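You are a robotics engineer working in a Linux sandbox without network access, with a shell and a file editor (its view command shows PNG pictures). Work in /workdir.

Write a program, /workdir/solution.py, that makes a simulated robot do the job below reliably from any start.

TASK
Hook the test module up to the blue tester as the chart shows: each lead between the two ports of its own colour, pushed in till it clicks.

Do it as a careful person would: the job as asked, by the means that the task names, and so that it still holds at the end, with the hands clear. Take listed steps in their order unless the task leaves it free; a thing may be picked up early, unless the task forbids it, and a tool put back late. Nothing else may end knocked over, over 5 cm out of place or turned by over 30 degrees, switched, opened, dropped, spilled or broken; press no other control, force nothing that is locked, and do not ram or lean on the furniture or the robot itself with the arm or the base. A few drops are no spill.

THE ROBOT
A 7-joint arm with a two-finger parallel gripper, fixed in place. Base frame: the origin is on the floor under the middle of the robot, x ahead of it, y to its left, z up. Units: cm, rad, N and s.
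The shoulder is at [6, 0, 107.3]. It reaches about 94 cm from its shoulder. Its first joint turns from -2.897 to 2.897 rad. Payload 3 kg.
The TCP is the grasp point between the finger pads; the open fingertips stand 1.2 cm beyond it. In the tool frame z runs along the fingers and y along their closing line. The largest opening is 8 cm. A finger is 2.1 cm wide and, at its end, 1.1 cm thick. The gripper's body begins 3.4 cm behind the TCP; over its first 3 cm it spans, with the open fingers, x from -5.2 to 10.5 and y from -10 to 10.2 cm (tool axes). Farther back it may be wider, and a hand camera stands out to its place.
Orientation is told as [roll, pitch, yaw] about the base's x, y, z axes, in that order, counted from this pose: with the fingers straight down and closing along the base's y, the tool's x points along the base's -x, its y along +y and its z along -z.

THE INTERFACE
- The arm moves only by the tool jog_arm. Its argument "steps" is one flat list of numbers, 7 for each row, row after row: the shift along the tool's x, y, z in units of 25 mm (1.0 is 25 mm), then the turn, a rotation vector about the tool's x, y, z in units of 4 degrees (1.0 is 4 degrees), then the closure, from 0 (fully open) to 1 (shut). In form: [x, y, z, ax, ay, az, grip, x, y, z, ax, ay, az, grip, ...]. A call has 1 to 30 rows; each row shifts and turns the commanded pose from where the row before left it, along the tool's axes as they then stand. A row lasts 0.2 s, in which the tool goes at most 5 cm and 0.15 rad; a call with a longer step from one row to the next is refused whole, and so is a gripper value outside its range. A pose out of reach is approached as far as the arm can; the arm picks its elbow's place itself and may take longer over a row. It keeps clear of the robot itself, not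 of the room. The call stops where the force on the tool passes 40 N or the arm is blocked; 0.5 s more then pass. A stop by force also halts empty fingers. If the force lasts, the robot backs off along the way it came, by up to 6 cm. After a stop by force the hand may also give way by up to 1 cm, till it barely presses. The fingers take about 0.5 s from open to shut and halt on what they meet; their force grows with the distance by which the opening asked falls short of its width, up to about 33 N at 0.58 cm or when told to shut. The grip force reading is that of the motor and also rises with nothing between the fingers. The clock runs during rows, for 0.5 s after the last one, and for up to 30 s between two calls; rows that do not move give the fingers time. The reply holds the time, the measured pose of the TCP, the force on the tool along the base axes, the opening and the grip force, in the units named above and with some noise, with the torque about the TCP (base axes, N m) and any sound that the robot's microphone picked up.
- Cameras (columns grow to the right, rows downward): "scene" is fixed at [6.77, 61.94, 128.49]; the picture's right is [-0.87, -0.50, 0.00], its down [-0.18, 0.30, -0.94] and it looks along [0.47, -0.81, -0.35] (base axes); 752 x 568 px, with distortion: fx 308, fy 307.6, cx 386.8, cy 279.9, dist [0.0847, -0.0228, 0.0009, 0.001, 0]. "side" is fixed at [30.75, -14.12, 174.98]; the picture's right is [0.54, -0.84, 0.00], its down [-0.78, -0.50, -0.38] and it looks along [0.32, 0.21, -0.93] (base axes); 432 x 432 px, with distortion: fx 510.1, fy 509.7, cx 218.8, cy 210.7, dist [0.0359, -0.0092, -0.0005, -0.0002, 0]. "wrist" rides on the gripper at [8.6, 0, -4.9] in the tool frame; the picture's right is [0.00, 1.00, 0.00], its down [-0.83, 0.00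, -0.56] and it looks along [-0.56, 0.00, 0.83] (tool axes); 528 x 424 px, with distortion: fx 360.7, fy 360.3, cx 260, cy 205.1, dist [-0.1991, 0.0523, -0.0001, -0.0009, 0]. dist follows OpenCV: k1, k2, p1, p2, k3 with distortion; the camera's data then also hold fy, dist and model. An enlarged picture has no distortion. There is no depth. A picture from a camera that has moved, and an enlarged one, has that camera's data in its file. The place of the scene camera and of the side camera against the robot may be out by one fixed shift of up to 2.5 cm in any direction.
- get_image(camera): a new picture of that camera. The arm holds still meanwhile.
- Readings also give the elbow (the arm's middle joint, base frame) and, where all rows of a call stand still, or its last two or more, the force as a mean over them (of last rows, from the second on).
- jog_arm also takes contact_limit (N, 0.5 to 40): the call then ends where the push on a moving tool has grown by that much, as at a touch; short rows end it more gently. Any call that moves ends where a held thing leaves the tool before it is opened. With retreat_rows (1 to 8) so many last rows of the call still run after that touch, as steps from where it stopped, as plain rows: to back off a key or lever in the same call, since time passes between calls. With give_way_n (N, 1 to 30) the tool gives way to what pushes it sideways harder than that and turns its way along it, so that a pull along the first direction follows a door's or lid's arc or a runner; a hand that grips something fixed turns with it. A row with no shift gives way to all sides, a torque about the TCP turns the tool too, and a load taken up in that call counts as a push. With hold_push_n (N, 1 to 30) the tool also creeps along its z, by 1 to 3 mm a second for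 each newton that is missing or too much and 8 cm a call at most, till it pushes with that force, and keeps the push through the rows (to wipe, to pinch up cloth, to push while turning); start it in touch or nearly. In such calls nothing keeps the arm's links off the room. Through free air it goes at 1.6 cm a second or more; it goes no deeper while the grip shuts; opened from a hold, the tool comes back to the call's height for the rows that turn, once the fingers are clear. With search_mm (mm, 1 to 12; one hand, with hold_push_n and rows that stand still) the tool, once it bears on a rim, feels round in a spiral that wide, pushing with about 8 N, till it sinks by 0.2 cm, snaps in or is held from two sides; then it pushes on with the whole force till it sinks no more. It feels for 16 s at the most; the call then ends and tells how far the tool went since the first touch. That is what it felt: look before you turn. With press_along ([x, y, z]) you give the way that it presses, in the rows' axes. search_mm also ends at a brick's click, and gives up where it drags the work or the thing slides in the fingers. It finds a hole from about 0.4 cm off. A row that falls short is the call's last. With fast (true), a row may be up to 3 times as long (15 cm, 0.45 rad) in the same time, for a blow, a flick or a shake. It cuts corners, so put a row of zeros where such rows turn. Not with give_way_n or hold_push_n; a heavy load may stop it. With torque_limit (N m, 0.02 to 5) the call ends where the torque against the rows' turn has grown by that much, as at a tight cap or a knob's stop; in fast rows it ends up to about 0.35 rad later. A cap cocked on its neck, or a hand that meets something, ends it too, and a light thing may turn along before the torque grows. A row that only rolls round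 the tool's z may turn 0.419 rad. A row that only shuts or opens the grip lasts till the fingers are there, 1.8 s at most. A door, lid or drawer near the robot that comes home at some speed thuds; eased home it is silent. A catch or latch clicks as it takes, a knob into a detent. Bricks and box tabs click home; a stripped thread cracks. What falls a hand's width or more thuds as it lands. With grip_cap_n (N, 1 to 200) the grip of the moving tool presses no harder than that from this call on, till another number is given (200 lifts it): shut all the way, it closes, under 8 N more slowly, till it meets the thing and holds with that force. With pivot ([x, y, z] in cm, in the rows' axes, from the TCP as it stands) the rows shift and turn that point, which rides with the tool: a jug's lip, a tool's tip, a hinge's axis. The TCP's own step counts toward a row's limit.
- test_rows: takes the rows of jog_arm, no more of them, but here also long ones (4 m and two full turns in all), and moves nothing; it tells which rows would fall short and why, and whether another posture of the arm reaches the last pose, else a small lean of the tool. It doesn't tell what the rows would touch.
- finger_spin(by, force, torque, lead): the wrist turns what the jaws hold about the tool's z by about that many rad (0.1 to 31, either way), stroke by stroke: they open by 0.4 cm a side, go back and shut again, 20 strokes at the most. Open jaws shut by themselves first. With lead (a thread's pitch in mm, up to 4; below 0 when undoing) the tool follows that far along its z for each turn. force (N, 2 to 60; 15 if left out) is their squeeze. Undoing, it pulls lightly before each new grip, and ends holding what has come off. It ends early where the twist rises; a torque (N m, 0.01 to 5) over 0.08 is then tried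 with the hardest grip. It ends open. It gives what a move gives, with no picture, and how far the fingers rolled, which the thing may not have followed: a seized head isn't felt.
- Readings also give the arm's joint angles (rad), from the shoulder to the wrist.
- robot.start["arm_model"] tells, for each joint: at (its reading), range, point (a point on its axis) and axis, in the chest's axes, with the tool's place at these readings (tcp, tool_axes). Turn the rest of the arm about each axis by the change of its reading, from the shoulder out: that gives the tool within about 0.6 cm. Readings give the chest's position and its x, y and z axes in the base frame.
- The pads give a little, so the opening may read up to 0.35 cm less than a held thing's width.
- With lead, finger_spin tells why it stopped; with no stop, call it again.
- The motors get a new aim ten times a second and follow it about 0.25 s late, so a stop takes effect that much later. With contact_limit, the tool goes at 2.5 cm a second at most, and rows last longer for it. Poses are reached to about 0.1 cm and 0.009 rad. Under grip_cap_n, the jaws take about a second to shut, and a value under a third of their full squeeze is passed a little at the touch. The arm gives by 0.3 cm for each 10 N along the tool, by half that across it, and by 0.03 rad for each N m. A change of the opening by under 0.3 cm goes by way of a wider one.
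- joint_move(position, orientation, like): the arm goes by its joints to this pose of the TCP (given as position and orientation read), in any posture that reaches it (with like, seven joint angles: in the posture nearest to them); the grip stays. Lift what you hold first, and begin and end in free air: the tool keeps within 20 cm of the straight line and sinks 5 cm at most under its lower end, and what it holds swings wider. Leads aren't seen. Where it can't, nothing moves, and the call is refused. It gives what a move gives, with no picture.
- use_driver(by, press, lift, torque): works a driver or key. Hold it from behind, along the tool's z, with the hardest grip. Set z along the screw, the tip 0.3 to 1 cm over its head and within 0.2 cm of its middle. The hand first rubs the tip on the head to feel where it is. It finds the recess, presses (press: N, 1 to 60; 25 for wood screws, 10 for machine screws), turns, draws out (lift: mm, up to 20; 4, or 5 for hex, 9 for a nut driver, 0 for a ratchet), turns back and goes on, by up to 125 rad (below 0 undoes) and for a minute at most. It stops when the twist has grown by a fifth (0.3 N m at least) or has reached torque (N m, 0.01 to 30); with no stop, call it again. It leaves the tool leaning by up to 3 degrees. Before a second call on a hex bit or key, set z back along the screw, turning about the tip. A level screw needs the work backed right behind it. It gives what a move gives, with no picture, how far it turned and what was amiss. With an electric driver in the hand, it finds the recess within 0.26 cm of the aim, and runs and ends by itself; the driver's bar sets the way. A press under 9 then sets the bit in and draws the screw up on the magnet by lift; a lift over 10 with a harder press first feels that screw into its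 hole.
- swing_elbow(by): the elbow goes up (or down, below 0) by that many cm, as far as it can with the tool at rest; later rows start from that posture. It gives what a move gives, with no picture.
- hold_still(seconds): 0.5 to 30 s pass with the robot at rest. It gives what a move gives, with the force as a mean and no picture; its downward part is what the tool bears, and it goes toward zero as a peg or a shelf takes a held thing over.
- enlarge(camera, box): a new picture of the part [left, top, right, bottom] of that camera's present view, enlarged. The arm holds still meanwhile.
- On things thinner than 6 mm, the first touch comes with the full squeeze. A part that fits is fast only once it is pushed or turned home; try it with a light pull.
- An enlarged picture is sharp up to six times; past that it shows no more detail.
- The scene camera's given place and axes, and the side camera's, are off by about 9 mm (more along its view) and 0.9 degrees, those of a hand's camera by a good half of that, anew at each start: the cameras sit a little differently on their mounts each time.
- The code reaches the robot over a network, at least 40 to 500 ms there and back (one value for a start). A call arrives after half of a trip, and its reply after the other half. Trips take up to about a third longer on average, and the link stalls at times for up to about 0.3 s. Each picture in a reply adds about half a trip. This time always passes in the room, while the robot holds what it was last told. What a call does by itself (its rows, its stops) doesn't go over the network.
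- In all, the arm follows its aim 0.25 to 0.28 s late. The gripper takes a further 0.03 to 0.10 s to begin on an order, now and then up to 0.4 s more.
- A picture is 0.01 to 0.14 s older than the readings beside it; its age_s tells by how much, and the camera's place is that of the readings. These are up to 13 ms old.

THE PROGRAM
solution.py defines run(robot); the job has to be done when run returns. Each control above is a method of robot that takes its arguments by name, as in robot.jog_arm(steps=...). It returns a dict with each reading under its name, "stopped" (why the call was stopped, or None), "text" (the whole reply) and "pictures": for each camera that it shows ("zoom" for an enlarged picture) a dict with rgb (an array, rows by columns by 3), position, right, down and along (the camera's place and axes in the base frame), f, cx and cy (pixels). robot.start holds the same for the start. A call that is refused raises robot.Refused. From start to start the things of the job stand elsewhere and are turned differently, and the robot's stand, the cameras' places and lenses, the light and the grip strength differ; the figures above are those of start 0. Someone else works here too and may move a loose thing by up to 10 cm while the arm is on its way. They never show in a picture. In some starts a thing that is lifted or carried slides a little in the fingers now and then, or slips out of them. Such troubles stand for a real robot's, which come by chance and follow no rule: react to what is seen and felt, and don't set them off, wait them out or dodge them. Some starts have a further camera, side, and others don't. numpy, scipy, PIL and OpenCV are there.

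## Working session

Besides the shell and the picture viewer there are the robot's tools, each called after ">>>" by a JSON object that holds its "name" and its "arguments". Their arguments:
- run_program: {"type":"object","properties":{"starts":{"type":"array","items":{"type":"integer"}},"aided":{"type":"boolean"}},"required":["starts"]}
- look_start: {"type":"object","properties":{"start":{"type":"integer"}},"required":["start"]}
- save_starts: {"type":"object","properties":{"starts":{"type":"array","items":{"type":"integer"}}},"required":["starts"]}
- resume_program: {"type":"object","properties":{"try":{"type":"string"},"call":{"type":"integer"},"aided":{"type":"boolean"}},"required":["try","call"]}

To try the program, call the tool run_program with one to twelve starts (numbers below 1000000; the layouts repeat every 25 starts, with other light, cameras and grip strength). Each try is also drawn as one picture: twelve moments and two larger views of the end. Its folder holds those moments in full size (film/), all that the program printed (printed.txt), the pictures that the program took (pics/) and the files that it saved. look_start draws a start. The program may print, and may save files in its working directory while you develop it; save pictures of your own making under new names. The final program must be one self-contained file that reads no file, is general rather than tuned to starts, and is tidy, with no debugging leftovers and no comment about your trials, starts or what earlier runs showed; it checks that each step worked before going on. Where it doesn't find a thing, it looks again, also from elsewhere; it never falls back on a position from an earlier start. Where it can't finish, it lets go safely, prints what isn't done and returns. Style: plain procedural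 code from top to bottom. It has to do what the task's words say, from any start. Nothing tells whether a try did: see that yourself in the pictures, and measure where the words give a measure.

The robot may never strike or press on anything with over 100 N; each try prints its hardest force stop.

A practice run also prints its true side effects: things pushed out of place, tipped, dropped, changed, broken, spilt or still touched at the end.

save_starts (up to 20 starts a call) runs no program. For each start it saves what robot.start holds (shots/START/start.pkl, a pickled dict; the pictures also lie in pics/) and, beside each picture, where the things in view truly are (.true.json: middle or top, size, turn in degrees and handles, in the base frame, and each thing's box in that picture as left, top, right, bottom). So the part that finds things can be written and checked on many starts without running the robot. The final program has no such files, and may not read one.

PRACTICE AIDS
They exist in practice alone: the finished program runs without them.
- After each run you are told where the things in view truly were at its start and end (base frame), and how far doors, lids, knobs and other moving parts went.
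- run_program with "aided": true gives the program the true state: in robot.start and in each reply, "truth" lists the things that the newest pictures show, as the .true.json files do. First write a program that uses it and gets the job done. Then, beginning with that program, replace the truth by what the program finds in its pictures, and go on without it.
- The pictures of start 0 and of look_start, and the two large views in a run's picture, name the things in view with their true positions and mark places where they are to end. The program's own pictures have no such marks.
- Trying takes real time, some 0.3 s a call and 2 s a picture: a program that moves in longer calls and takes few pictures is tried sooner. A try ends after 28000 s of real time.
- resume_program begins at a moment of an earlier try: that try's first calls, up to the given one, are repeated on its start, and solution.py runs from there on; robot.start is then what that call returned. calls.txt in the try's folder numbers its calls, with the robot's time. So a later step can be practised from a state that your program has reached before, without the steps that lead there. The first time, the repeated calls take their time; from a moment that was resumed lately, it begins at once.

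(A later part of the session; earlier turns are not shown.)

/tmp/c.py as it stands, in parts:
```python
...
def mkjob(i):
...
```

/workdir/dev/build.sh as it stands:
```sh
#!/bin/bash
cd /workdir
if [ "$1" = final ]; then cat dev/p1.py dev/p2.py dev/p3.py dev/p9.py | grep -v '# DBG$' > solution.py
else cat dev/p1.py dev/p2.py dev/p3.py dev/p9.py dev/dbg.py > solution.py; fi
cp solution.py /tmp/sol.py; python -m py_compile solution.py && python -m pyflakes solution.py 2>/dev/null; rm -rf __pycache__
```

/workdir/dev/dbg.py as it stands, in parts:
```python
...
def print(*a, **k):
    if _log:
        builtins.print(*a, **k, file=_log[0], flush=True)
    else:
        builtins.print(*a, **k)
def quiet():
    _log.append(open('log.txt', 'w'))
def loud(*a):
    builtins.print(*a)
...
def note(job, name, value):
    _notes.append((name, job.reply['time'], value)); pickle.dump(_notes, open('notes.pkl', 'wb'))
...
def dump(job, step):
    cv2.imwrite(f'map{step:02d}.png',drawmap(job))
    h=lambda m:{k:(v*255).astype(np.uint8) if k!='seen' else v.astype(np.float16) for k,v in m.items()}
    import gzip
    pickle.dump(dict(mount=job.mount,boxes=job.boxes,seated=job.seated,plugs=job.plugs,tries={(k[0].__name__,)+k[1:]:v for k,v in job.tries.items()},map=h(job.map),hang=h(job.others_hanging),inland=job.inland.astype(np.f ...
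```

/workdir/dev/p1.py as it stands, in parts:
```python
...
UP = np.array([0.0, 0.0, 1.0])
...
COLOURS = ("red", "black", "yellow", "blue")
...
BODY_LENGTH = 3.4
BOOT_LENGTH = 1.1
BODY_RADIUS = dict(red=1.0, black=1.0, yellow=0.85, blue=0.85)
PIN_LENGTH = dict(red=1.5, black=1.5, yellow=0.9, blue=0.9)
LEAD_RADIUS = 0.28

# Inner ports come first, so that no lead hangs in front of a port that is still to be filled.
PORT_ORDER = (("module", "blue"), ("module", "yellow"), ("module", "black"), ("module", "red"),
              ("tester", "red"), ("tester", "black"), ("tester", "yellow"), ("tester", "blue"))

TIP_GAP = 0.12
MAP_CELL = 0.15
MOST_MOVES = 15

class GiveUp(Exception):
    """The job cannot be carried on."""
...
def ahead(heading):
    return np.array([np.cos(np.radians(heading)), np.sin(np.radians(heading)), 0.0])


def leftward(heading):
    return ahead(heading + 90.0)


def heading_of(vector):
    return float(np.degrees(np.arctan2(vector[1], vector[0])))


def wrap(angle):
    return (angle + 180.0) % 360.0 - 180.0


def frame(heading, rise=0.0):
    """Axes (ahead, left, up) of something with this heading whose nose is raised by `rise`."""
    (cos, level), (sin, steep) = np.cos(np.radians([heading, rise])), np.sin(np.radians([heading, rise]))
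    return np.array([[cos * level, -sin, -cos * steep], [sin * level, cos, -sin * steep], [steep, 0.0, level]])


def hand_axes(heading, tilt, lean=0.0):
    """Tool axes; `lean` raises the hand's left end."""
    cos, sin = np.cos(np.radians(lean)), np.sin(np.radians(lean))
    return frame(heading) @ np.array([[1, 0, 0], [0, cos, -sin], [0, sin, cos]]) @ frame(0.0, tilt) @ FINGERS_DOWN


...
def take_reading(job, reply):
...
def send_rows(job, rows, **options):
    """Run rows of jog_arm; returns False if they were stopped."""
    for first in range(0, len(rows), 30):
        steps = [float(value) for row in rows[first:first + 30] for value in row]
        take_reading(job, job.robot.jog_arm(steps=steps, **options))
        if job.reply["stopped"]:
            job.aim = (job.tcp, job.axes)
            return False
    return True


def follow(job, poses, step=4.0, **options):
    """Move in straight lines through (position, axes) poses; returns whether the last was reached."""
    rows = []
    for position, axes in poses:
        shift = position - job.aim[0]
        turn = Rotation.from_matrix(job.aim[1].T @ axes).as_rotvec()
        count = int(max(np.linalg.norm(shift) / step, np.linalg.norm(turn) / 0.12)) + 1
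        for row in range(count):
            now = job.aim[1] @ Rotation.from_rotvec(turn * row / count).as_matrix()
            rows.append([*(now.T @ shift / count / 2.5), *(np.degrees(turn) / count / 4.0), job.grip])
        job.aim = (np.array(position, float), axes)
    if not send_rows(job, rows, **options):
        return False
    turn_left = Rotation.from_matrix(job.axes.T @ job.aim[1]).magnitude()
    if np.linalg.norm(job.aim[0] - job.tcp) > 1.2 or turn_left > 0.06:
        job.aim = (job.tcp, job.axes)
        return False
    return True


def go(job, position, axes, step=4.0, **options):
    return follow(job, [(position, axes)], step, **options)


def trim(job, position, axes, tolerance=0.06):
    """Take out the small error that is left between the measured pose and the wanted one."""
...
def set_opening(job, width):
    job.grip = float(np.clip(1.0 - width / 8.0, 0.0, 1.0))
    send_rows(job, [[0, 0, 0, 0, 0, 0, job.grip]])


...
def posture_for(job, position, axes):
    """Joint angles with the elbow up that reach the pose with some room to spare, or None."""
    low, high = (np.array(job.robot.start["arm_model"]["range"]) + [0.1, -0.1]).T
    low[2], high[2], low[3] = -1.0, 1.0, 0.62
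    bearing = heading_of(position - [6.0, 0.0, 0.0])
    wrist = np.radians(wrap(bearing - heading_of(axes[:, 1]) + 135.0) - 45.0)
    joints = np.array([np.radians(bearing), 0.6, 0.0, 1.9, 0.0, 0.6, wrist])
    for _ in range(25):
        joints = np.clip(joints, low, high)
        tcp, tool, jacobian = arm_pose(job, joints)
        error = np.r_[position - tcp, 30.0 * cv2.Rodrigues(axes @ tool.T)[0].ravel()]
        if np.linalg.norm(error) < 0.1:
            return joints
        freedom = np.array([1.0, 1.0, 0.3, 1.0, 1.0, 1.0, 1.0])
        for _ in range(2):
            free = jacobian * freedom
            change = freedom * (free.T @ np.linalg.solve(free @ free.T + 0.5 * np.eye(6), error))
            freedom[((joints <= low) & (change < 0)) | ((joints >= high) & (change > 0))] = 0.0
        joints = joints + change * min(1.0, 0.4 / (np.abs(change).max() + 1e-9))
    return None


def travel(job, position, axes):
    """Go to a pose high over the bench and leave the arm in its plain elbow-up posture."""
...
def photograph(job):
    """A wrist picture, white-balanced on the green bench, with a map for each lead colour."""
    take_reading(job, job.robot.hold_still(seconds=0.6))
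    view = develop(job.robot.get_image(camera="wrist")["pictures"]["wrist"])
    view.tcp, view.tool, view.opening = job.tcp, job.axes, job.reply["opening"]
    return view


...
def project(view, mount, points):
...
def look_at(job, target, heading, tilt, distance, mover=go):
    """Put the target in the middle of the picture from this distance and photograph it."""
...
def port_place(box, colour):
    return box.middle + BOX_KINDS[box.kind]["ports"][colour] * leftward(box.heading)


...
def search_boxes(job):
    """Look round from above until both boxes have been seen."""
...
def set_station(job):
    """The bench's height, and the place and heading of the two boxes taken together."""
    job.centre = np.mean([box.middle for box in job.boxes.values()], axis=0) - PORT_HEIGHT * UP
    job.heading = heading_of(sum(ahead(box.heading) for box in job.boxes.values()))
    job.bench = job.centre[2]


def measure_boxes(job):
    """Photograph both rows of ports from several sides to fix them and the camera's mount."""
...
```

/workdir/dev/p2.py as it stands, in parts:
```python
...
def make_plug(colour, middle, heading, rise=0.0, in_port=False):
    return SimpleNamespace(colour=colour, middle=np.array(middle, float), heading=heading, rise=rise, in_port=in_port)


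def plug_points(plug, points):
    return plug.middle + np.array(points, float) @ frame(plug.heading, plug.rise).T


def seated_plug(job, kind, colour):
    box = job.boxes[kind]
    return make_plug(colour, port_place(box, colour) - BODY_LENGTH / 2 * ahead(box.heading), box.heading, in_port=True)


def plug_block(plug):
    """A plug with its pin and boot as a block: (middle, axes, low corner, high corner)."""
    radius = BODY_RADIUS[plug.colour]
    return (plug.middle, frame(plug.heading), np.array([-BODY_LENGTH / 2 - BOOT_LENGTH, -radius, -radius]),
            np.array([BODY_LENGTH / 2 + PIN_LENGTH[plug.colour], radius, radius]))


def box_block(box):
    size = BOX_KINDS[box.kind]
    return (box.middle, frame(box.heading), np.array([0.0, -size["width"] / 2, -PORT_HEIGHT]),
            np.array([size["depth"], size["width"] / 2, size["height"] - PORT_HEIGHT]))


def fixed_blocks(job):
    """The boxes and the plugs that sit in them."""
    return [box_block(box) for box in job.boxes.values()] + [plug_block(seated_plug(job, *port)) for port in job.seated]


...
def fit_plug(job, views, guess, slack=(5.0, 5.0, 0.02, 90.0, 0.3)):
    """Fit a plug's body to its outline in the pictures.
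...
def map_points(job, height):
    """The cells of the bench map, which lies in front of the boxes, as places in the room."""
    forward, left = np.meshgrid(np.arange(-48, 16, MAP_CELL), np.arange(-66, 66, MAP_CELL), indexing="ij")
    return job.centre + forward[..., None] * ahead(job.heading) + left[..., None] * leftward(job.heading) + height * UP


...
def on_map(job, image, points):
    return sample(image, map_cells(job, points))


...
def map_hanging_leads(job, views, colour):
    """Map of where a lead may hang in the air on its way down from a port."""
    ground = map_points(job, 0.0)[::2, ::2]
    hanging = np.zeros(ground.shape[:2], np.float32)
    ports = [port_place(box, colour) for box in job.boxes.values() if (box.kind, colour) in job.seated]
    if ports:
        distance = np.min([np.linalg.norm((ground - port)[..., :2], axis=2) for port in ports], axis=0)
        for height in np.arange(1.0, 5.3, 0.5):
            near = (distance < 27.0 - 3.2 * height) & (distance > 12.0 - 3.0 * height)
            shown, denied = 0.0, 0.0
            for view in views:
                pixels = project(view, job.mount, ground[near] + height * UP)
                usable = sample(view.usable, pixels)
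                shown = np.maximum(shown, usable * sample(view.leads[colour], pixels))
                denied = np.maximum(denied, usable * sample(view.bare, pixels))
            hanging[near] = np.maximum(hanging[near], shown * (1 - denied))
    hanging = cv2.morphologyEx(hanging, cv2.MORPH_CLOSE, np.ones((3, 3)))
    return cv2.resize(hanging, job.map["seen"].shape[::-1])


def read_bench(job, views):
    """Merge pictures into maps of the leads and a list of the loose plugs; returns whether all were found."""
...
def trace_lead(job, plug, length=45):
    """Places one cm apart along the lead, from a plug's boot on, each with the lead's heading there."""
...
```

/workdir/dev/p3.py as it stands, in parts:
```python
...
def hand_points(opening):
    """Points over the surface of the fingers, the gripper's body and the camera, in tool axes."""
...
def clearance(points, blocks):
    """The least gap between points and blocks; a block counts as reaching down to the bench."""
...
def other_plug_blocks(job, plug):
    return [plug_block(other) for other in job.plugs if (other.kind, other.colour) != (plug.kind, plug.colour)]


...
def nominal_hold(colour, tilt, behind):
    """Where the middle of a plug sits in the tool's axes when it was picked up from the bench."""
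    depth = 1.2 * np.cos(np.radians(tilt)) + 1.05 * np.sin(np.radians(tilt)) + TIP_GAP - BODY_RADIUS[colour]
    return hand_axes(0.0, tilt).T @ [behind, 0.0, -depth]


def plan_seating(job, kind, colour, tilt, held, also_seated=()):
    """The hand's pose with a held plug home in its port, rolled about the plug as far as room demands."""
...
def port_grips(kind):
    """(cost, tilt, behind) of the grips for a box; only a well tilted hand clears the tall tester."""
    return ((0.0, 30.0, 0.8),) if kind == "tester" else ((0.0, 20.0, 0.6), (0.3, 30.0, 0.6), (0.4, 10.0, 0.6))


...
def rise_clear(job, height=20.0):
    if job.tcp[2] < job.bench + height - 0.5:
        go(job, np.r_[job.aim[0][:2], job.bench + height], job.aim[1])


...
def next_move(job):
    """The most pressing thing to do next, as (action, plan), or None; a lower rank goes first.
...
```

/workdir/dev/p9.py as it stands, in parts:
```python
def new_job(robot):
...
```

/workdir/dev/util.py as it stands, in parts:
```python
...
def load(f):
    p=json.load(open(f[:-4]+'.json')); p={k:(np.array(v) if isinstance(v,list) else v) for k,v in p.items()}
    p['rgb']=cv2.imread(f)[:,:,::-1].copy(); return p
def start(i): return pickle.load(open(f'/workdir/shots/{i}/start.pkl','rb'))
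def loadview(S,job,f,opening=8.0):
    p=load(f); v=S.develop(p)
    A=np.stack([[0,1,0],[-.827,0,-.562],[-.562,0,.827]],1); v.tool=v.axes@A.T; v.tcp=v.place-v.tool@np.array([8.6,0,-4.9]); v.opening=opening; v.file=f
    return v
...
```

View /tmp/m.png

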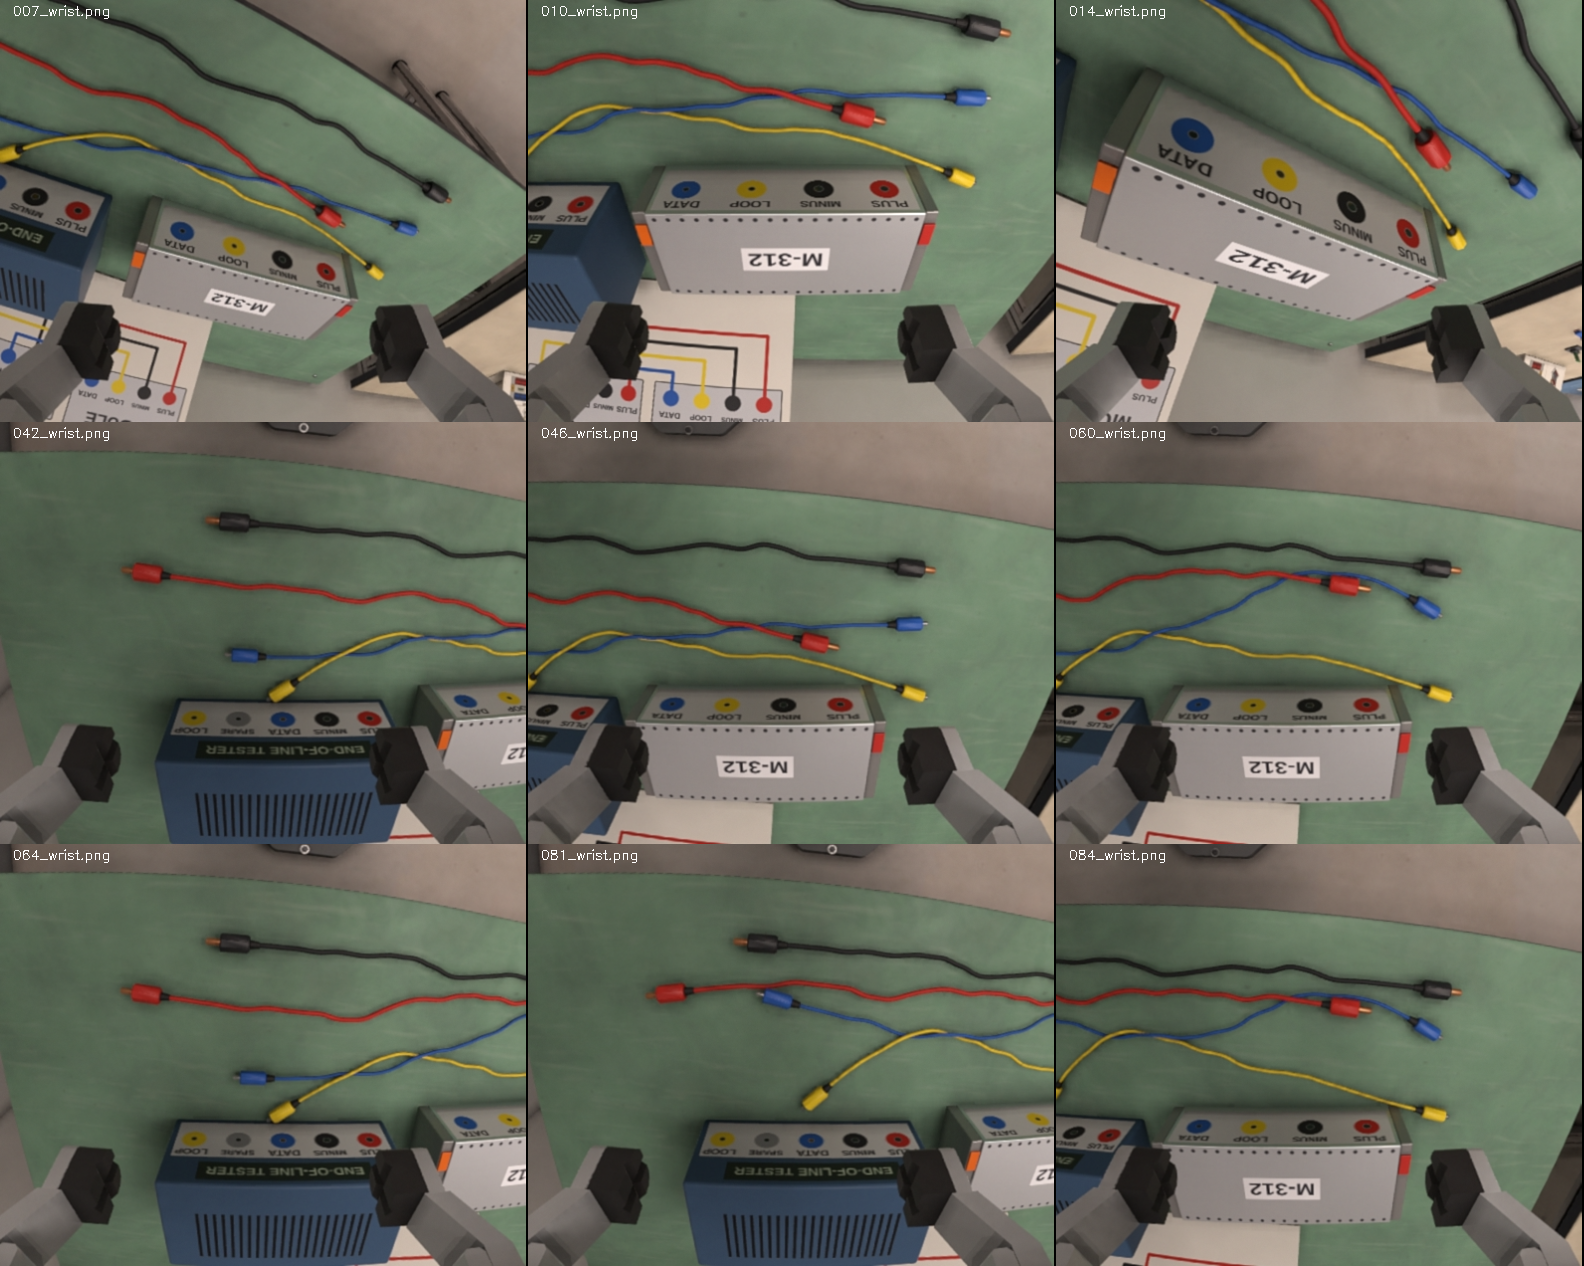

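```bash
cd /workdir; cat >> dev/util.py <<'E'
def load_state(S,d,step):
    import gzip,collections,types
    i=int(d.rstrip('/').split('start')[1]); job=S.new_job(types.SimpleNamespace(start=start(i%25)))
    st=pickle.load(gzip.open(f'{d}/state{step:02d}.pkl.gz')); job.mount=st['mount']; job.boxes=st['boxes']; job.seated=st['seated']; job.plugs=st['plugs']; S.set_station(job)
    f=lambda m:{k:(v/255 if k!='seen' else v).astype(np.float32) for k,v in m.items()}
    job.map=f(st['map']); job.others_hanging=f(st['hang']); job.inland=st['inland'].astype(np.float32)
    job.others_lying={c:np.max([job.map[o] for o in S.COLOURS if o!=c],axis=0) for c in S.COLOURS}
    job.tries=collections.Counter({(getattr(S,k[0]),)+k[1:]:v for k,v in st['tries'].items()})
    return job
E
cat > /tmp/g.py <<'E'
import sys; sys.path.insert(0,'dev'); sys.path.insert(0,'/tmp')
from util import *; import sol as S; from sol import *
for d,step,dz in (('runs/010_start13',3,1.53),('runs/010_start12',1,1.64),('runs/010_start13',5,.91)):
    job=load_state(S,d,step); a,g=next_move(job); print(a.__name__,vars(g.grip),g.opening)
    hp=hand_points(g.opening); pts=g.position+dz*UP+hp@g.axes.T; m=job.boxes['module']; F=frame(m.heading)
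    print('tcp in module frame',((g.position-m.middle)@F).round(1),'heading',wrap(g.heading-m.heading))
    for b in fixed_blocks(job)+other_plug_blocks(job,g.plug):
        cs=[clearance(p[None],[b]) for p in pts]; k=np.argmin(cs)
        if cs[k]<3: print('  ',b[3].round(1),round(cs[k],2),hp[k].round(1),((pts[k]-m.middle)@F).round(1))
job=load_state(S,'runs/010_start13',0); ims=[]
for f in ('010','014'):
    v=loadview(S,job,f'runs/010_start13/pics/{f}_wrist.png'); im=cv2.resize(cv2.imread(v.file),None,fx=1.5,fy=1.5)
    for b in job.boxes.values():
        c,ax,lo,hi=box_block(b); P=np.array(list(itertools.product(*zip(lo,hi))))
        for i,j in itertools.combinations(range(8),2):
            if (P[i]!=P[j]).sum()==1:
                px=project(v,job.mount,c+np.linspace(P[i],P[j],12)@ax.T); cv2.polylines(im,[((px+.5)*1.5-.5).round().astype(np.int32)],False,(255,0,255),1)
    ims.append(im)
cv2.imwrite('/tmp/m.png',np.hstack(ims))
E
python /tmp/g.py
```

```text
   opt sh m-yellow -0.3+1.5
shift {'cost': 0.95, 'behind': -0.7, 'turn': 180, 'tilt': 5.0, 'lean': 0, 'gap': 0.15, 'on_lead': None} 3.5
tcp in module frame [ 1.3 21.3 -3.4] heading -105.64949979383493
   [13.  15.5  4. ] 0.63 [-5.2  2.1 -4.4] [ 2.  16.1  3. ]
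   opt pl m-blue -1.5+9.6   opt pl m-yellow 0.7+0.9   opt sh m-blue 1.5+3.8
plug_in {'cost': 0.88, 'behind': 0.6, 'turn': 8, 'tilt': 10.0, 'lean': 0.0, 'gap': 0.12, 'on_lead': None} 3.8
tcp in module frame [-8.2 20.2 -3.3] heading 90.73239566186544
   [13.  15.5  4. ] 1.05 [ 2.8 -8.7 -6. ] [ 0.6 16.5  3.8]
   [3.2 1.  1. ] 0.82 [-1.   3.   1.2] [-11.2  21.4  -2.7]
   opt pl m-red 2.1+1.2   opt sh m-yellow 2.7+1.5   opt pl t-red 2.8+0.7   opt sh t-yellow 3.2+1.4
plug_in {'cost': 0.48, 'behind': 0.6, 'turn': 8, 'tilt': 20.0, 'lean': 0.0, 'gap': 0.12, 'on_lead': None} 4.1
tcp in module frame [-13.6   7.1  -3.2] heading 96.72594677378459
   [13.  15.5  4. ] 2.89 [  2.8 -10.2  -6. ] [-2.9  3.6  2.4]
   [3.2 1.  1. ] 0.51 [ 2.1 -8.7 -3.4] [-4.5  5.   0.2]
```

View /tmp/m.png

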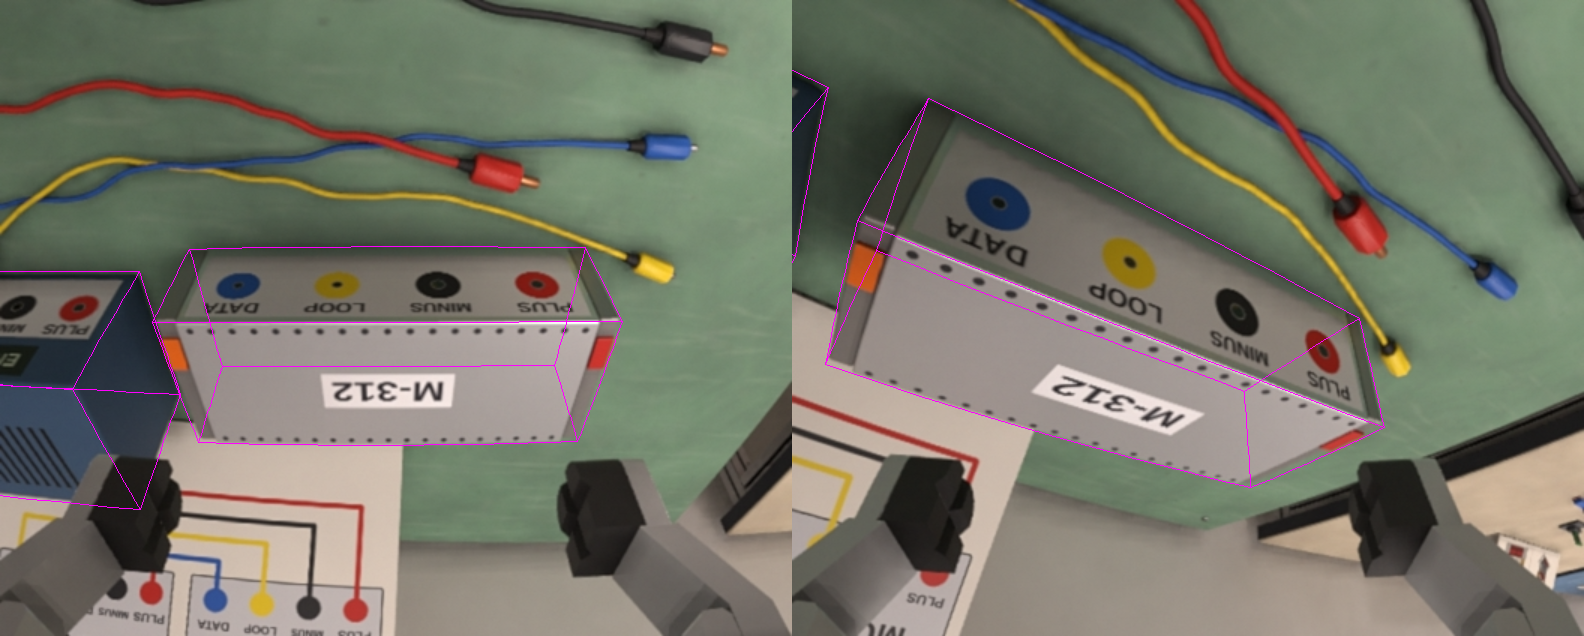

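```bash
cd /workdir; cp solution.py dev/solution_run010.py; cat dev/p1.py dev/p2.py dev/p3.py dev/p9.py > solution.py; cat >> solution.py <<'E'

def run(robot):
    job = new_job(robot)
    search_boxes(job); measure_boxes(job)
    set_opening(job, 3.0)
    box = job.boxes['tester']; way = ahead(box.heading); top = job.bench + 13.0
    for turn in (0, 30, 60, 90, 120, 150, -30, -60, -90, -120, 180):
        axes = hand_axes(box.heading + turn, 0.0); pts = hand_points(3.0); out = []
        p0 = np.r_[(box.middle - 16 * way)[:2], top + 9.0]
        if not travel(job, p0, axes):
            print(turn, 'no travel', job.reply['stopped']); continue
        for level in (1.5, 3.9, 5.0, 6.4, 9.0):
            low = pts[pts[:, 2] >= -level - 0.01]
            model = ((low @ axes.T) @ way).max()
            full = ((pts @ axes.T) @ way).max()
            p = np.r_[(box.middle - (full + 2.5) * way)[:2], top - level]
            go(job, np.r_[p[:2], job.tcp[2]], axes); go(job, p, axes, step=1.0, contact_limit=5.0)
            go(job, np.r_[(box.middle - (model - 1.5) * way)[:2], top - level], axes, step=0.2, contact_limit=3.0)
            out.append(f'{level}: {(box.middle - job.tcp) @ way:.2f}{"" if job.reply["stopped"] else "?"}/{model:.1f}')
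            go(job, p, axes)
        print(turn, *out)
        rise_clear(job, 24)
    box = job.boxes['module']; F = frame(box.heading)
    corner = box.middle + F @ [0, 15.5, 4.0]
    for turn, spots in ((-90, ((-5.7, 0), (-5.7, 3), (-4.6, 3), (-3.6, 3), (-4.6, 6), (-3.6, 6), (-3.6, 8.5), (-2.6, 8.5))),
                        (90, ((3.6, -8.1), (2.6, -8.1), (3.6, -5), (3.6, -3), (5, -3), (5, -1.5), (8.5, -3), (8.5, -2)))):
        axes = hand_axes(box.heading + turn, 0.0); out = []
        if not travel(job, corner + F @ [-3, 6, 14], axes):
            print(turn, 'no travel'); continue
        for x, y in spots:
            p = corner - axes @ [x, y, 0.0]
            go(job, p - 2.0 * UP, axes)
            go(job, p - 6.6 * UP, axes, step=0.2, contact_limit=3.0)
            out.append(f'({x},{y}): {job.tcp[2] - corner[2]:.2f}{"" if job.reply["stopped"] else "?"}')
            go(job, p - 2.0 * UP, axes)
        print(turn, *out); rise_clear(job, 24)
E
```

```text
(no output)
```

>>> {"name": "run_program", "arguments": {"starts": [18]}}

```text
start 18: the program ran to its end; ended at 720 s after 340 calls; force stops 0; side effects: none; picture: runs/011_start18/film.png
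truly, at the start (base frame, cm): red lead middle [4.0, 45.9, 74.4]; red plug middle [-25.8, 46.2, 75.0], turned -96.0 degrees; red plug middle [33.8, 45.7, 75.0], turned -94.0 degrees; black lead middle [-3.0, 50.5, 74.4]; black plug middle [-32.8, 50.2, 75.0], turned -102.0 degrees; black plug middle [26.7, 49.2, 75.0], turned -111.0 degrees; yellow lead middle [5.2, 54.3, 74.4]; yellow plug middle [-24.0, 54.0, 74.8], turned 85.0 degrees; yellow plug middle [34.4, 55.7, 74.8], turned 89.0 degrees; blue lead middle [15.7, 54.0, 74.3]; blue plug middle [-13.3, 58.0, 74.8], turned 91.0 degrees; blue plug middle [44.7, 49.6, 74.8], turned 80.0 degrees; test module middle [-15.1, 73.8, 78.4], turned 11.0 degrees
truly, at the end (base frame, cm): red lead middle [4.0, 45.9, 74.4]; red plug middle [-25.8, 46.2, 75.0], turned -96.0 degrees; red plug middle [33.8, 45.7, 75.0], turned -94.0 degrees; black lead middle [-3.0, 50.5, 74.4]; black plug middle [-32.8, 50.2, 75.0], turned -102.0 degrees; black plug middle [26.7, 49.2, 75.0], turned -111.0 degrees; yellow lead middle [5.2, 54.3, 74.4]; yellow plug middle [-24.0, 54.0, 74.8], turned 85.0 degrees; yellow plug middle [34.4, 55.7, 74.8], turned 89.0 degrees; blue lead middle [15.7, 54.0, 74.3]; blue plug middle [-13.3, 58.0, 74.8], turned 91.0 degrees; blue plug middle [44.7, 49.6, 74.8], turned 80.0 degrees; test module middle [-15.1, 73.8, 78.4], turned 11.0 degrees
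DBG calib [17, 14] 0.191 [(array([-13.91,  67.46,  78.83]), np.float64(-259.26)), (array([20.21, 66.28, 78.81]), np.float64(-267.82))]
0 1.5: 1.22/1.1 3.9: 3.87/2.1 5.0: 5.25/5.2 6.4: 5.48/5.2 9.0: 5.56/5.2
30 1.5: 2.89/2.3 3.9: 7.75/6.9 5.0: 7.75/6.9 6.4: 7.73/7.5 9.0: 8.03/7.9
60 1.5: 3.84/2.9 3.9: 10.25/9.9 5.0: 10.28/9.9 6.4: 10.27/10.2 9.0: 10.28/10.4
90 1.5: 3.75/2.8 3.9: 10.08/10.2 5.0: 10.09/10.2 6.4: 10.36/10.2 9.0: 10.82/10.2
120 1.5: 3.82/2.9 3.9: 10.26/9.9 5.0: 10.28/9.9 6.4: 10.27/10.2 9.0: 10.27/10.4
150 1.5: 2.90/2.3 3.9: 7.73/7.5 5.0: 8.94/8.8 6.4: 9.75/8.8 9.0: 10.12/9.8
-30 1.5: 2.92/2.3 3.9: 7.77/6.9 5.0: 7.71/6.9 6.4: 8.24/7.5 9.0: 8.44/7.9
-60 1.5: 3.82/2.9 3.9: 10.26/9.9 5.0: 10.27/9.9 6.4: 10.24/10.2 9.0: 10.42/10.4
-90 1.5: 3.75/2.8 3.9: 10.06/10.2 5.0: 10.29/10.2 6.4: 10.95/10.2 9.0: 11.04/10.2
-120 1.5: 3.83/2.9 3.9: 10.26/9.9 5.0: 10.25/9.9 6.4: 10.30/10.2 9.0: 10.31/10.4
180 1.5: 1.23/1.1 3.9: 6.17?/7.8 5.0: 9.64/9.3 6.4: 10.59/9.3 9.0: 10.92/10.5
-90 (-5.7,0): -6.48? (-5.7,3): -6.62? (-4.6,3): -5.01 (-3.6,3): -3.65 (-4.6,6): -5.15 (-3.6,6): -3.90 (-3.6,8.5): -5.22 (-2.6,8.5): -3.43
90 (3.6,-8.1): -5.83 (2.6,-8.1): -3.47 (3.6,-5): -4.83 (3.6,-3): -4.48 (5,-3): -6.60? (5,-1.5): -6.59? (8.5,-3): -6.58? (8.5,-2): -6.57?
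```

```bash
cd /workdir; cat > /tmp/g.py <<'E'
import sys; sys.path.insert(0,'dev'); sys.path.insert(0,'/tmp')
from util import *; import sol as S; from sol import *
for d,step in (('runs/010_start24',6),('runs/010_start24',8),('runs/010_start13',13)):
    job=load_state(S,d,step); a,g=next_move(job); print(a.__name__,vars(g.grip),g.position.round(1),g.heading)
    for h in (0,4,9,15,21): 
        q=posture_for(job,g.position+h*UP,g.axes); print(h,None if q is None else q.round(2))
print(np.array(job.robot.start['arm_model']['range']).round(2).tolist())
for d in ('runs/010_start10','runs/010_start24','runs/010_start4'):
  job=load_state(S,d,0)
  for port in (('tester','red'),('module','red'),('module','blue')):
    c,t,b=port_grips(port[0])[0]; s=plan_seating(job,*port,t,nominal_hold(port[1],t,b)); print(d,port,s.lean,s.position.round(0))
    for h in (0,5,12):
        q=posture_for(job,s.position+h*UP,s.axes); print('  ',h,None if q is None else q.round(2))
E
python /tmp/g.py; cat /tmp/c.py
```

```text
   opt pl t-red 1.4+0.0
plug_in {'cost': 0.0, 'behind': 0.8, 'turn': 0, 'tilt': 30.0, 'lean': 0.0, 'gap': 0.12, 'on_lead': None} [49.7 27.8 75.7] -72.30173822992145
0 [ 1.49  0.83 -0.76  2.15  0.15  0.63  1.97]
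4 [ 1.56  0.75 -0.84  2.18  0.12  0.68  1.96]
9 [ 1.66  0.66 -0.96  2.2   0.08  0.77  1.94]
15 None
21 None
   opt pl t-red 4.0+0.2   opt sh t-red 4.0+1.6   opt pl t-yellow 4.2+2.2
plug_in {'cost': 0.0, 'behind': 0.8, 'turn': 0, 'tilt': 30.0, 'lean': 0.0, 'gap': 0.12, 'on_lead': None} [48.5 27.7 75.7] -68.34815815502282
0 [ 1.51  0.79 -0.75  2.21  0.09  0.56  1.97]
4 [ 1.58  0.71 -0.84  2.24  0.06  0.63  1.95]
9 [ 1.69  0.62 -0.97  2.26  0.03  0.71  1.94]
15 None
21 None
   opt sh t-yellow 3.2+9.6   opt ra m-yellow 4.7+2.7   opt pl t-blue 4.9+0.0
plug_in {'cost': 0.0, 'behind': 0.8, 'turn': 0, 'tilt': 30.0, 'lean': 0.0, 'gap': 0.12, 'on_lead': None} [42.7 27.9 75.8] 302.6650110775985
0 [ 1.68  0.72 -0.79  2.4   0.03  0.41  1.94]
4 [ 1.78  0.64 -0.92  2.44  0.01  0.48  1.92]
9 None
15 None
21 None
[[-2.86, 2.86], [-1.73, 1.73], [-2.86, 2.86], [0.1, 3.04], [-2.86, 2.86], [-0.58, 3.12], [-3.65, 2.08]]
runs/010_start10 ('tester', 'red') 18 [42. 55. 80.]
   0 [ 0.91  0.72  0.08  2.12  0.04 -0.29  0.46]
   5 [ 0.91  0.59  0.09  2.17  0.05 -0.21  0.46]
   12 [ 0.93  0.42  0.08  2.2   0.17 -0.08  0.37]
runs/010_start10 ('module', 'red') 0 [16. 74. 80.]
   0 [ 1.5   0.87 -0.06  1.57 -0.38  0.44  0.95]
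   5 [ 1.5   0.77 -0.05  1.61 -0.36  0.5   0.92]
   12 [ 1.5   0.65 -0.04  1.63 -0.32  0.61  0.86]
runs/010_start10 ('module', 'blue') 0 [31. 60. 80.]
   0 [ 1.24  0.65 -0.09  2.02 -0.38  0.14  0.7 ]
   5 [ 1.22  0.54 -0.07  2.06 -0.34  0.23  0.65]
   12 [ 1.2   0.39 -0.04  2.08 -0.28  0.36  0.58]
runs/010_start24 ('tester', 'red') 0 [54. 50. 79.]
   0 [ 0.85  0.75 -0.05  1.97 -0.06 -0.1   0.11]
   5 [ 0.84  0.63 -0.04  2.01 -0.09 -0.03  0.13]
   12 [ 0.82  0.48 -0.02  2.04 -0.09  0.1   0.13]
runs/010_start24 ('module', 'red') 0 [34. 78. 79.]
   0 [ 1.26  1.14 -0.03  1.07 -0.23  0.63  0.67]
   5 [ 1.26  1.04 -0.03  1.13 -0.22  0.68  0.66]
   12 [ 1.26  0.92 -0.03  1.15 -0.21  0.77  0.63]
runs/010_start24 ('module', 'blue') -18 [48. 62. 80.]
   0 [ 1.08  0.91 -0.09  1.48 -0.61  0.57  0.72]
   5 [ 1.08  0.82 -0.07  1.52 -0.58  0.63  0.68]
   12 [ 1.08  0.7  -0.06  1.54 -0.54  0.72  0.61]
runs/010_start4 ('tester', 'red') 0 [49. 52. 79.]
   0 [ 1.09  0.74 -0.26  2.   -0.34 -0.1   0.64]
   5 [ 1.02  0.61 -0.2   2.03 -0.52 -0.01  0.74]
   12 [ 0.93  0.45 -0.1   2.07 -0.49  0.12  0.67]
runs/010_start4 ('module', 'red') 0 [29. 78. 79.]
   0 [ 1.33  1.1  -0.03  1.16 -0.22  0.58  0.63]
   5 [ 1.33  1.   -0.03  1.21 -0.22  0.63  0.61]
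   12 [ 1.33  0.88 -0.02  1.23 -0.2   0.72  0.59]
runs/010_start4 ('module', 'blue') -24 [44. 65. 79.]
   0 [ 1.17  0.93 -0.1   1.45 -0.71  0.63  0.75]
   5 [ 1.17  0.83 -0.09  1.5  -0.69  0.68  0.7 ]
   12 [ 1.17  0.71 -0.07  1.52 -0.64  0.76  0.62]
import sys,time; sys.path.insert(0,'dev'); sys.path.insert(0,'/tmp')
from util import *; import sol as S; from sol import *
def mkjob(i):
    job=new_job(SimpleNamespace(start=start(i)))
    for t in truth(i):
        k={'test module':'module','blue tester':'tester'}.get(t['name'])
        if k:
            h=t['yaw']+90
            c=np.array(t['centre'],float); c[2]=78.8
            job.boxes[k]=SimpleNamespace(kind=k,heading=h,middle=c-ahead(h)*BOX_KINDS[k]['depth']/2)
    for f in glob.glob(f'runs/008_start{i}/state.pkl'): job.boxes=pickle.load(open(f,'rb'))['boxes']
    return job
if __name__=='__main__':
  print([t for t in truth(18) if t['name']=='test module'][0])
  for i in range(25):
    job=mkjob(i)
    if len(job.boxes)<2: continue
    set_station(job); m,te=job.boxes['module'],job.boxes['tester']
    d=(te.middle+14.5*leftward(te.heading)-m.middle+15.5*leftward(m.heading))@frame(m.heading)
    o=f'{i} tester corner {d[:2].round(1)} dh {te.heading-m.heading:.0f} '
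    for kind in BOX_KINDS:
      for colour in COLOURS:
        res=[]
        for full in (0,1):
            job.seated={(k,c) for k in BOX_KINDS for c in COLOURS if (k,c)!=(kind,colour)} if full else set()
            bl=fixed_blocks(job); box=job.boxes[kind]; r={}
            for tilt,behind in (((30,.8),) if kind=='tester' else ((20,.6),(30,.6))):
                good=[]
                for lean in (0,-5,5,-10,10,-15,15,-20,20,-25,25,-30,30,-35,35):
                    ax=hand_axes(box.heading,tilt,lean); up=hand_axes(box.heading,0,lean)[:,2]*-1
                    pos=seated_plug(job,kind,colour).middle-behind*ahead(box.heading)+up*(1.2*np.cos(np.radians(tilt))+1.05*np.sin(np.radians(tilt))+.12-BODY_RADIUS[colour])
                    pts=pos+hand_points(3.0)@ax.T
                    if clearance(pts,bl)>0.15 and pts[:,2].min()>74.7: good.append(lean); break
                r[tilt]=good[0] if good else None
            res.append(r)
        if any(v!=0 for r in res for v in r.values()): o+=f' {kind[0]}-{colour} {res}'
    print(o)
```

```bash
cd /workdir; cp dev/p3.py dev/p3_old.py; python - <<'E'
import re
p=open('dev/p1.py').read()
p=p.replace('''TIP_GAP = 0.12
MAP_CELL = 0.15
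MOST_MOVES = 15''','''# The fingertips stay this far above the bench, so that a lead beside a plug is not pinched with it.
TIP_GAP = 0.45
MAP_CELL = 0.15
MOST_MOVES = 24''')
p=p.replace("low[2], high[2], low[3] = -1.0, 1.0, 0.62","high[1], low[2], high[2], low[3] = 1.35, -1.3, 1.3, 0.62")
p=p.replace('''        if job.reply["stopped"]:
            job.aim = (job.tcp, job.axes)
            return False
    return True
''','''        if job.reply["stopped"]:
            if 'contact_limit' not in options: print('  STOP', job.reply['stopped'][:150], job.tcp, job.joints)  # DBG
            job.aim = (job.tcp, job.axes)
            return False
    return True
''')
p=p.replace('''turn_left > 0.06:
''','''turn_left > 0.06:
        print('  SHORT', (job.aim[0]-job.tcp).round(1), round(turn_left,2), job.joints)  # DBG
''')
p=p.replace('''    job.aim = (job.tcp, job.axes)
    return not job.reply["stopped"]''','''    job.aim = (job.tcp, job.axes)
    if job.reply['stopped']: print('  TRAVEL STOP', job.reply['stopped'][:150], job.tcp, position.round(1))  # DBG
    return not job.reply["stopped"]''')
open('dev/p1.py','w').write(p)
p=open('dev/p2.py').read()
p=p.replace('''    return SimpleNamespace(colour=colour, middle=np.array(middle, float), heading=heading, rise=rise, in_port=in_port)''',
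'''    return SimpleNamespace(colour=colour, middle=np.array(middle, float), heading=heading, rise=rise,
                           in_port=in_port, seen=True, covered=False)''')
p+='''

def guess_plug(job, colour):
    """A stand-in for a plug that is out of sight, put where its lead was seen last, or None."""
    lead = cv2.dilate(job.map[colour], np.ones((3, 3)))[::3, ::3] > 0.5
    pieces, count = ndimage.label(cv2.dilate(lead.astype(np.uint8), np.ones((7, 7))))
    if not count:
        return None
    near = pieces == np.bincount(pieces[lead]).argmax()
    lead &= near
    points = map_points(job, BODY_RADIUS[colour])[::3, ::3]
    other_ends = [plug.middle for plug in job.plugs if plug.colour == colour] + ports_in_use(job, colour)
    distance = np.where(lead, np.linalg.norm(points - (other_ends + [job.centre])[0], axis=2), np.inf)
    reached, steps = distance == distance.min(), np.zeros(lead.shape)
    for _ in range(300):
        steps += ~reached
        reached = ndimage.binary_dilation(reached, mask=near)
    end, before = (points[lead & (steps >= steps[lead].max() - span)].mean(0) for span in (2, 14))
    heading = heading_of(end - before)
    plug = make_plug(colour, end - BODY_LENGTH / 2 * ahead(heading), heading)
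    plug.seen = False
    return plug
'''
p=p.replace('''def plug_block(plug):''','''def ports_in_use(job, colour):
    return [port_place(box, colour) for box in job.boxes.values() if (box.kind, colour) in job.seated]


def plug_block(plug):''')
p=p.replace('''    ports = [port_place(box, colour) for box in job.boxes.values() if (box.kind, colour) in job.seated]
    if ports:''','''    ports = ports_in_use(job, colour)
    if ports:''')
p=p.replace('''    radius = BODY_RADIUS[plug.colour]
    return (plug.middle, frame(plug.heading), np.array([-BODY_LENGTH / 2 - BOOT_LENGTH, -radius, -radius]),''','''    radius = BODY_RADIUS[plug.colour]
    tail = BOOT_LENGTH + 0.7 * plug.in_port
    return (plug.middle, frame(plug.heading), np.array([-BODY_LENGTH / 2 - tail, -radius, -radius]),''')
open('dev/p2.py','w').write(p)
E
cat > dev/p3.py <<'E'


# ---------------------------------------------------------------- room for the hand

@functools.lru_cache(maxsize=None)
def hand_points(opening):
    """Points over the surface of the fingers, the gripper's body and the camera, in tool axes."""
    fingers = [[x, side * (opening / 2 + share * (1.6 - 0.42 * z)), z]
               for side in (-1, 1) for x in (-1.05, 0.0, 1.05) for share in (0.0, 1.0) for z in (1.2, 0.3, -0.6, -2.0)]
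    body = [[x, y, z] for x, z, half in HAND_EDGES for y in np.linspace(-half, half, 2 * int(half / 1.6) + 3)]
    return np.array(fingers + body)


def clearance(points, blocks):
    """The least gap between points and blocks; a block counts as reaching down to the bench."""
    if not blocks:
        return np.inf
    middles, axes, lows, highs = (np.array(part) for part in zip(*blocks))
    local = (points[None] - middles[:, None]) @ axes
    outside = np.maximum(lows[:, None] - local, local - highs[:, None])
    outside[..., 2] = local[..., 2] - highs[:, None, 2]
    deepest = np.maximum(np.maximum(outside[..., 0], outside[..., 1]), outside[..., 2]).min()
    if deepest <= 0:
        return float(deepest)
    outside = np.maximum(outside, 0.0)
    return float(np.sqrt(np.einsum("bpi,bpi->bp", outside, outside).min()))


def gap_to_boxes(job, place):
    return clearance(np.r_[place[:2], job.bench][None], [box_block(box) for box in job.boxes.values()])


def gap_to_edge(job, place):
    return on_map(job, job.inland, [place])[0]


def other_plug_blocks(job, plug):
    return [plug_block(other) for other in job.plugs if (other.kind, other.colour) != (plug.kind, plug.colour)]


def way_is_clear(job, poses, points, margin=0.5):
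    """Whether points that ride with the tool pass the boxes and seated plugs along these poses."""
    blocks = fixed_blocks(job)
    for (start, first), (end, last) in zip(poses, poses[1:]):
        turn = Rotation.from_matrix(first.T @ last).as_rotvec()
        count = int(np.linalg.norm(end - start) / 1.5 + np.linalg.norm(turn) / 0.12) + 2
        for share in np.linspace(0.0, 1.0, count):
            axes = first @ cv2.Rodrigues(turn * share)[0]
            if clearance(start + share * (end - start) + points @ axes.T, blocks) < margin:
                return False
    return True


def in_reach(job, poses):
    return all(posture_for(job, *pose) is not None for pose in poses)


def times_failed(job, position, axes):
    """How often the hand has already come down in vain at about this pose."""
    return sum(np.linalg.norm(position - place) < 1.6 and np.trace(axes.T @ turn) > 2.96 for place, turn in job.failed)


# ---------------------------------------------------------------- planning

def nominal_hold(colour, tilt, behind):
    """Where the middle of a plug sits in the tool's axes when it was picked up from the bench."""
    depth = 1.2 * np.cos(np.radians(tilt)) + 1.05 * np.sin(np.radians(tilt)) + TIP_GAP - BODY_RADIUS[colour]
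    return hand_axes(0.0, tilt).T @ [behind, 0.0, -depth]


def plan_seating(job, kind, colour, tilt, held, also_seated=()):
    """The hand's pose with a held plug home in its port, rolled about the plug as far as room demands."""
    box = job.boxes[kind]
    middle = seated_plug(job, kind, colour).middle
    blocks = [box_block(other) for other in job.boxes.values() if other is not box]
    blocks += [plug_block(seated_plug(job, *port)) for port in {*job.seated, *also_seated} - {(kind, colour)}]
    seatings = []
    for lean in range(-36, 37, 3):
        axes = hand_axes(box.heading, tilt, lean)
        position = middle - axes @ held
        points = position + hand_points(2 * BODY_RADIUS[colour] + 0.6) @ axes.T
        room = min(clearance(points, blocks), clearance(points, [box_block(box)]) + 0.4,
                   points[:, 2].min() - job.bench - 0.3)
        seatings.append(SimpleNamespace(position=position, axes=axes, lean=lean, room=room,
                                        cost=0.02 * abs(lean) + 3.0 * max(0.0, 0.6 - room)))
    return min(seatings, key=lambda seating: seating.cost)


def port_grips(kind):
    """(cost, tilt, behind) of the grips for a box; only a well tilted hand clears the tall tester."""
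    return ((0.0, 30.0, 0.8),) if kind == "tester" else ((0.0, 20.0, 0.6), (0.3, 30.0, 0.8), (0.3, 10.0, 0.6))


def would_block_a_port(job, port):
    """Whether a plug in this port would take the last room from a port that is still empty."""
    def room(other, also_seated):
        return max(plan_seating(job, *other, tilt, nominal_hold(other[1], tilt, behind), also_seated).room
                   for _, tilt, behind in port_grips(other[0]))
    inner = [other for other in (PORT_ORDER[0], PORT_ORDER[4]) if other != port and other not in job.seated]
    return any(room(other, [port]) < min(0.4, room(other, []) - 0.1) for other in inner)


def make_grip(cost, place, heading, turn, tilt, on_lead=False):
    """A way to take hold of a plug or its lead; `turn` is the hand's heading against theirs.

    For a plug, `place` is how far the TCP lies behind the middle of its body and there is no
    `heading`; for a lead, they are where it lies and which way it runs towards the plug.
    """
    return SimpleNamespace(cost=cost, place=place, heading=heading, turn=turn, tilt=tilt, on_lead=on_lead)


def plugging_grips(job, plug):
    """Grips with which a plug can be pushed home."""
    grips = []
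    for cost, tilt, behind in port_grips(plug.kind):
        seating = plan_seating(job, plug.kind, plug.colour, tilt, nominal_hold(plug.colour, tilt, behind))
        grips += [make_grip(cost + seating.cost + 0.07 * abs(turn), behind, None, turn, tilt) for turn in (0, -8, 8, -16, 16)]
    least = min(grip.cost for grip in grips)
    for grip in grips:
        grip.cost -= least
    return [grip for grip in grips if grip.cost < 1.8]


def shifting_grips():
    """Grips on a plug that are good enough to lay it down somewhere else."""
    return [make_grip(0.0012 * turn ** 2 + 0.015 * tilt + flip / 400 + 0.3 * abs(behind), behind, None, turn + flip, tilt)
            for turn in (0, -15, 15, -30, 30) for flip in (0, 180) for tilt in (5.0, 18.0, 28.0)
            for behind in ((0.0, 0.8, -0.8) if abs(turn) < 20 else (0.0,))]


def try_grip(job, plug, grip, spare, fixed, loose):
    """The grasp that a grip gives with `spare` room between the fingers, with its cost; None if it does not fit."""
    radius = LEAD_RADIUS if grip.on_lead else BODY_RADIUS[plug.colour]
    skew = np.radians(abs(wrap(2 * grip.turn)) / 2)
    opening = round(2 * radius / np.cos(skew) + 2.1 * np.tan(skew) + spare + 0.4 * grip.on_lead, 1)
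    if grip.on_lead:
        position, tips = np.array(grip.place), job.bench
        axes = hand_axes(grip.heading + grip.turn, grip.tilt)
    else:
        position = plug_points(plug, [-grip.place, 0.0, 0.0])
        tips = max(position[2] - radius, job.bench) + TIP_GAP
        axes = hand_axes(plug.heading + grip.turn, min(grip.tilt + plug.rise * np.cos(np.radians(grip.turn)), 33.0))
    points = hand_points(opening) @ axes.T
    position[2] = tips - points[:, 2].min()
    room = min(clearance(points + position, fixed) - 0.3, clearance(points + position, loose))
    if room < 0:
        return None
    swept = position + np.array([[x, side * y, 1.2] for x in (-1.3, -0.6, 0.0, 0.6, 1.2) for side in (-1, 1)
                                 for y in np.linspace(radius + 0.1, opening / 2 + 1.2, 6)]) @ axes.T
    lying = on_map(job, job.others_lying[plug.colour], swept).mean()
    hanging = on_map(job, job.others_hanging[plug.colour], swept).mean()
    cost = (grip.cost + 0.3 * (spare < 1.0) + 0.8 * max(0.0, 0.6 - room) + 2.5 * times_failed(job, position, axes)
            + (40.0 if grip.on_lead or plug.covered else 5.0) * lying + 40.0 * hanging)
    return SimpleNamespace(cost=cost, position=position, axes=axes, opening=opening, plug=plug, grip=grip)


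def plan_grasp(job, plug, grips, alone=False):
    """The cheapest of these grips that has room, or None; `alone` takes any and ignores other loose plugs."""
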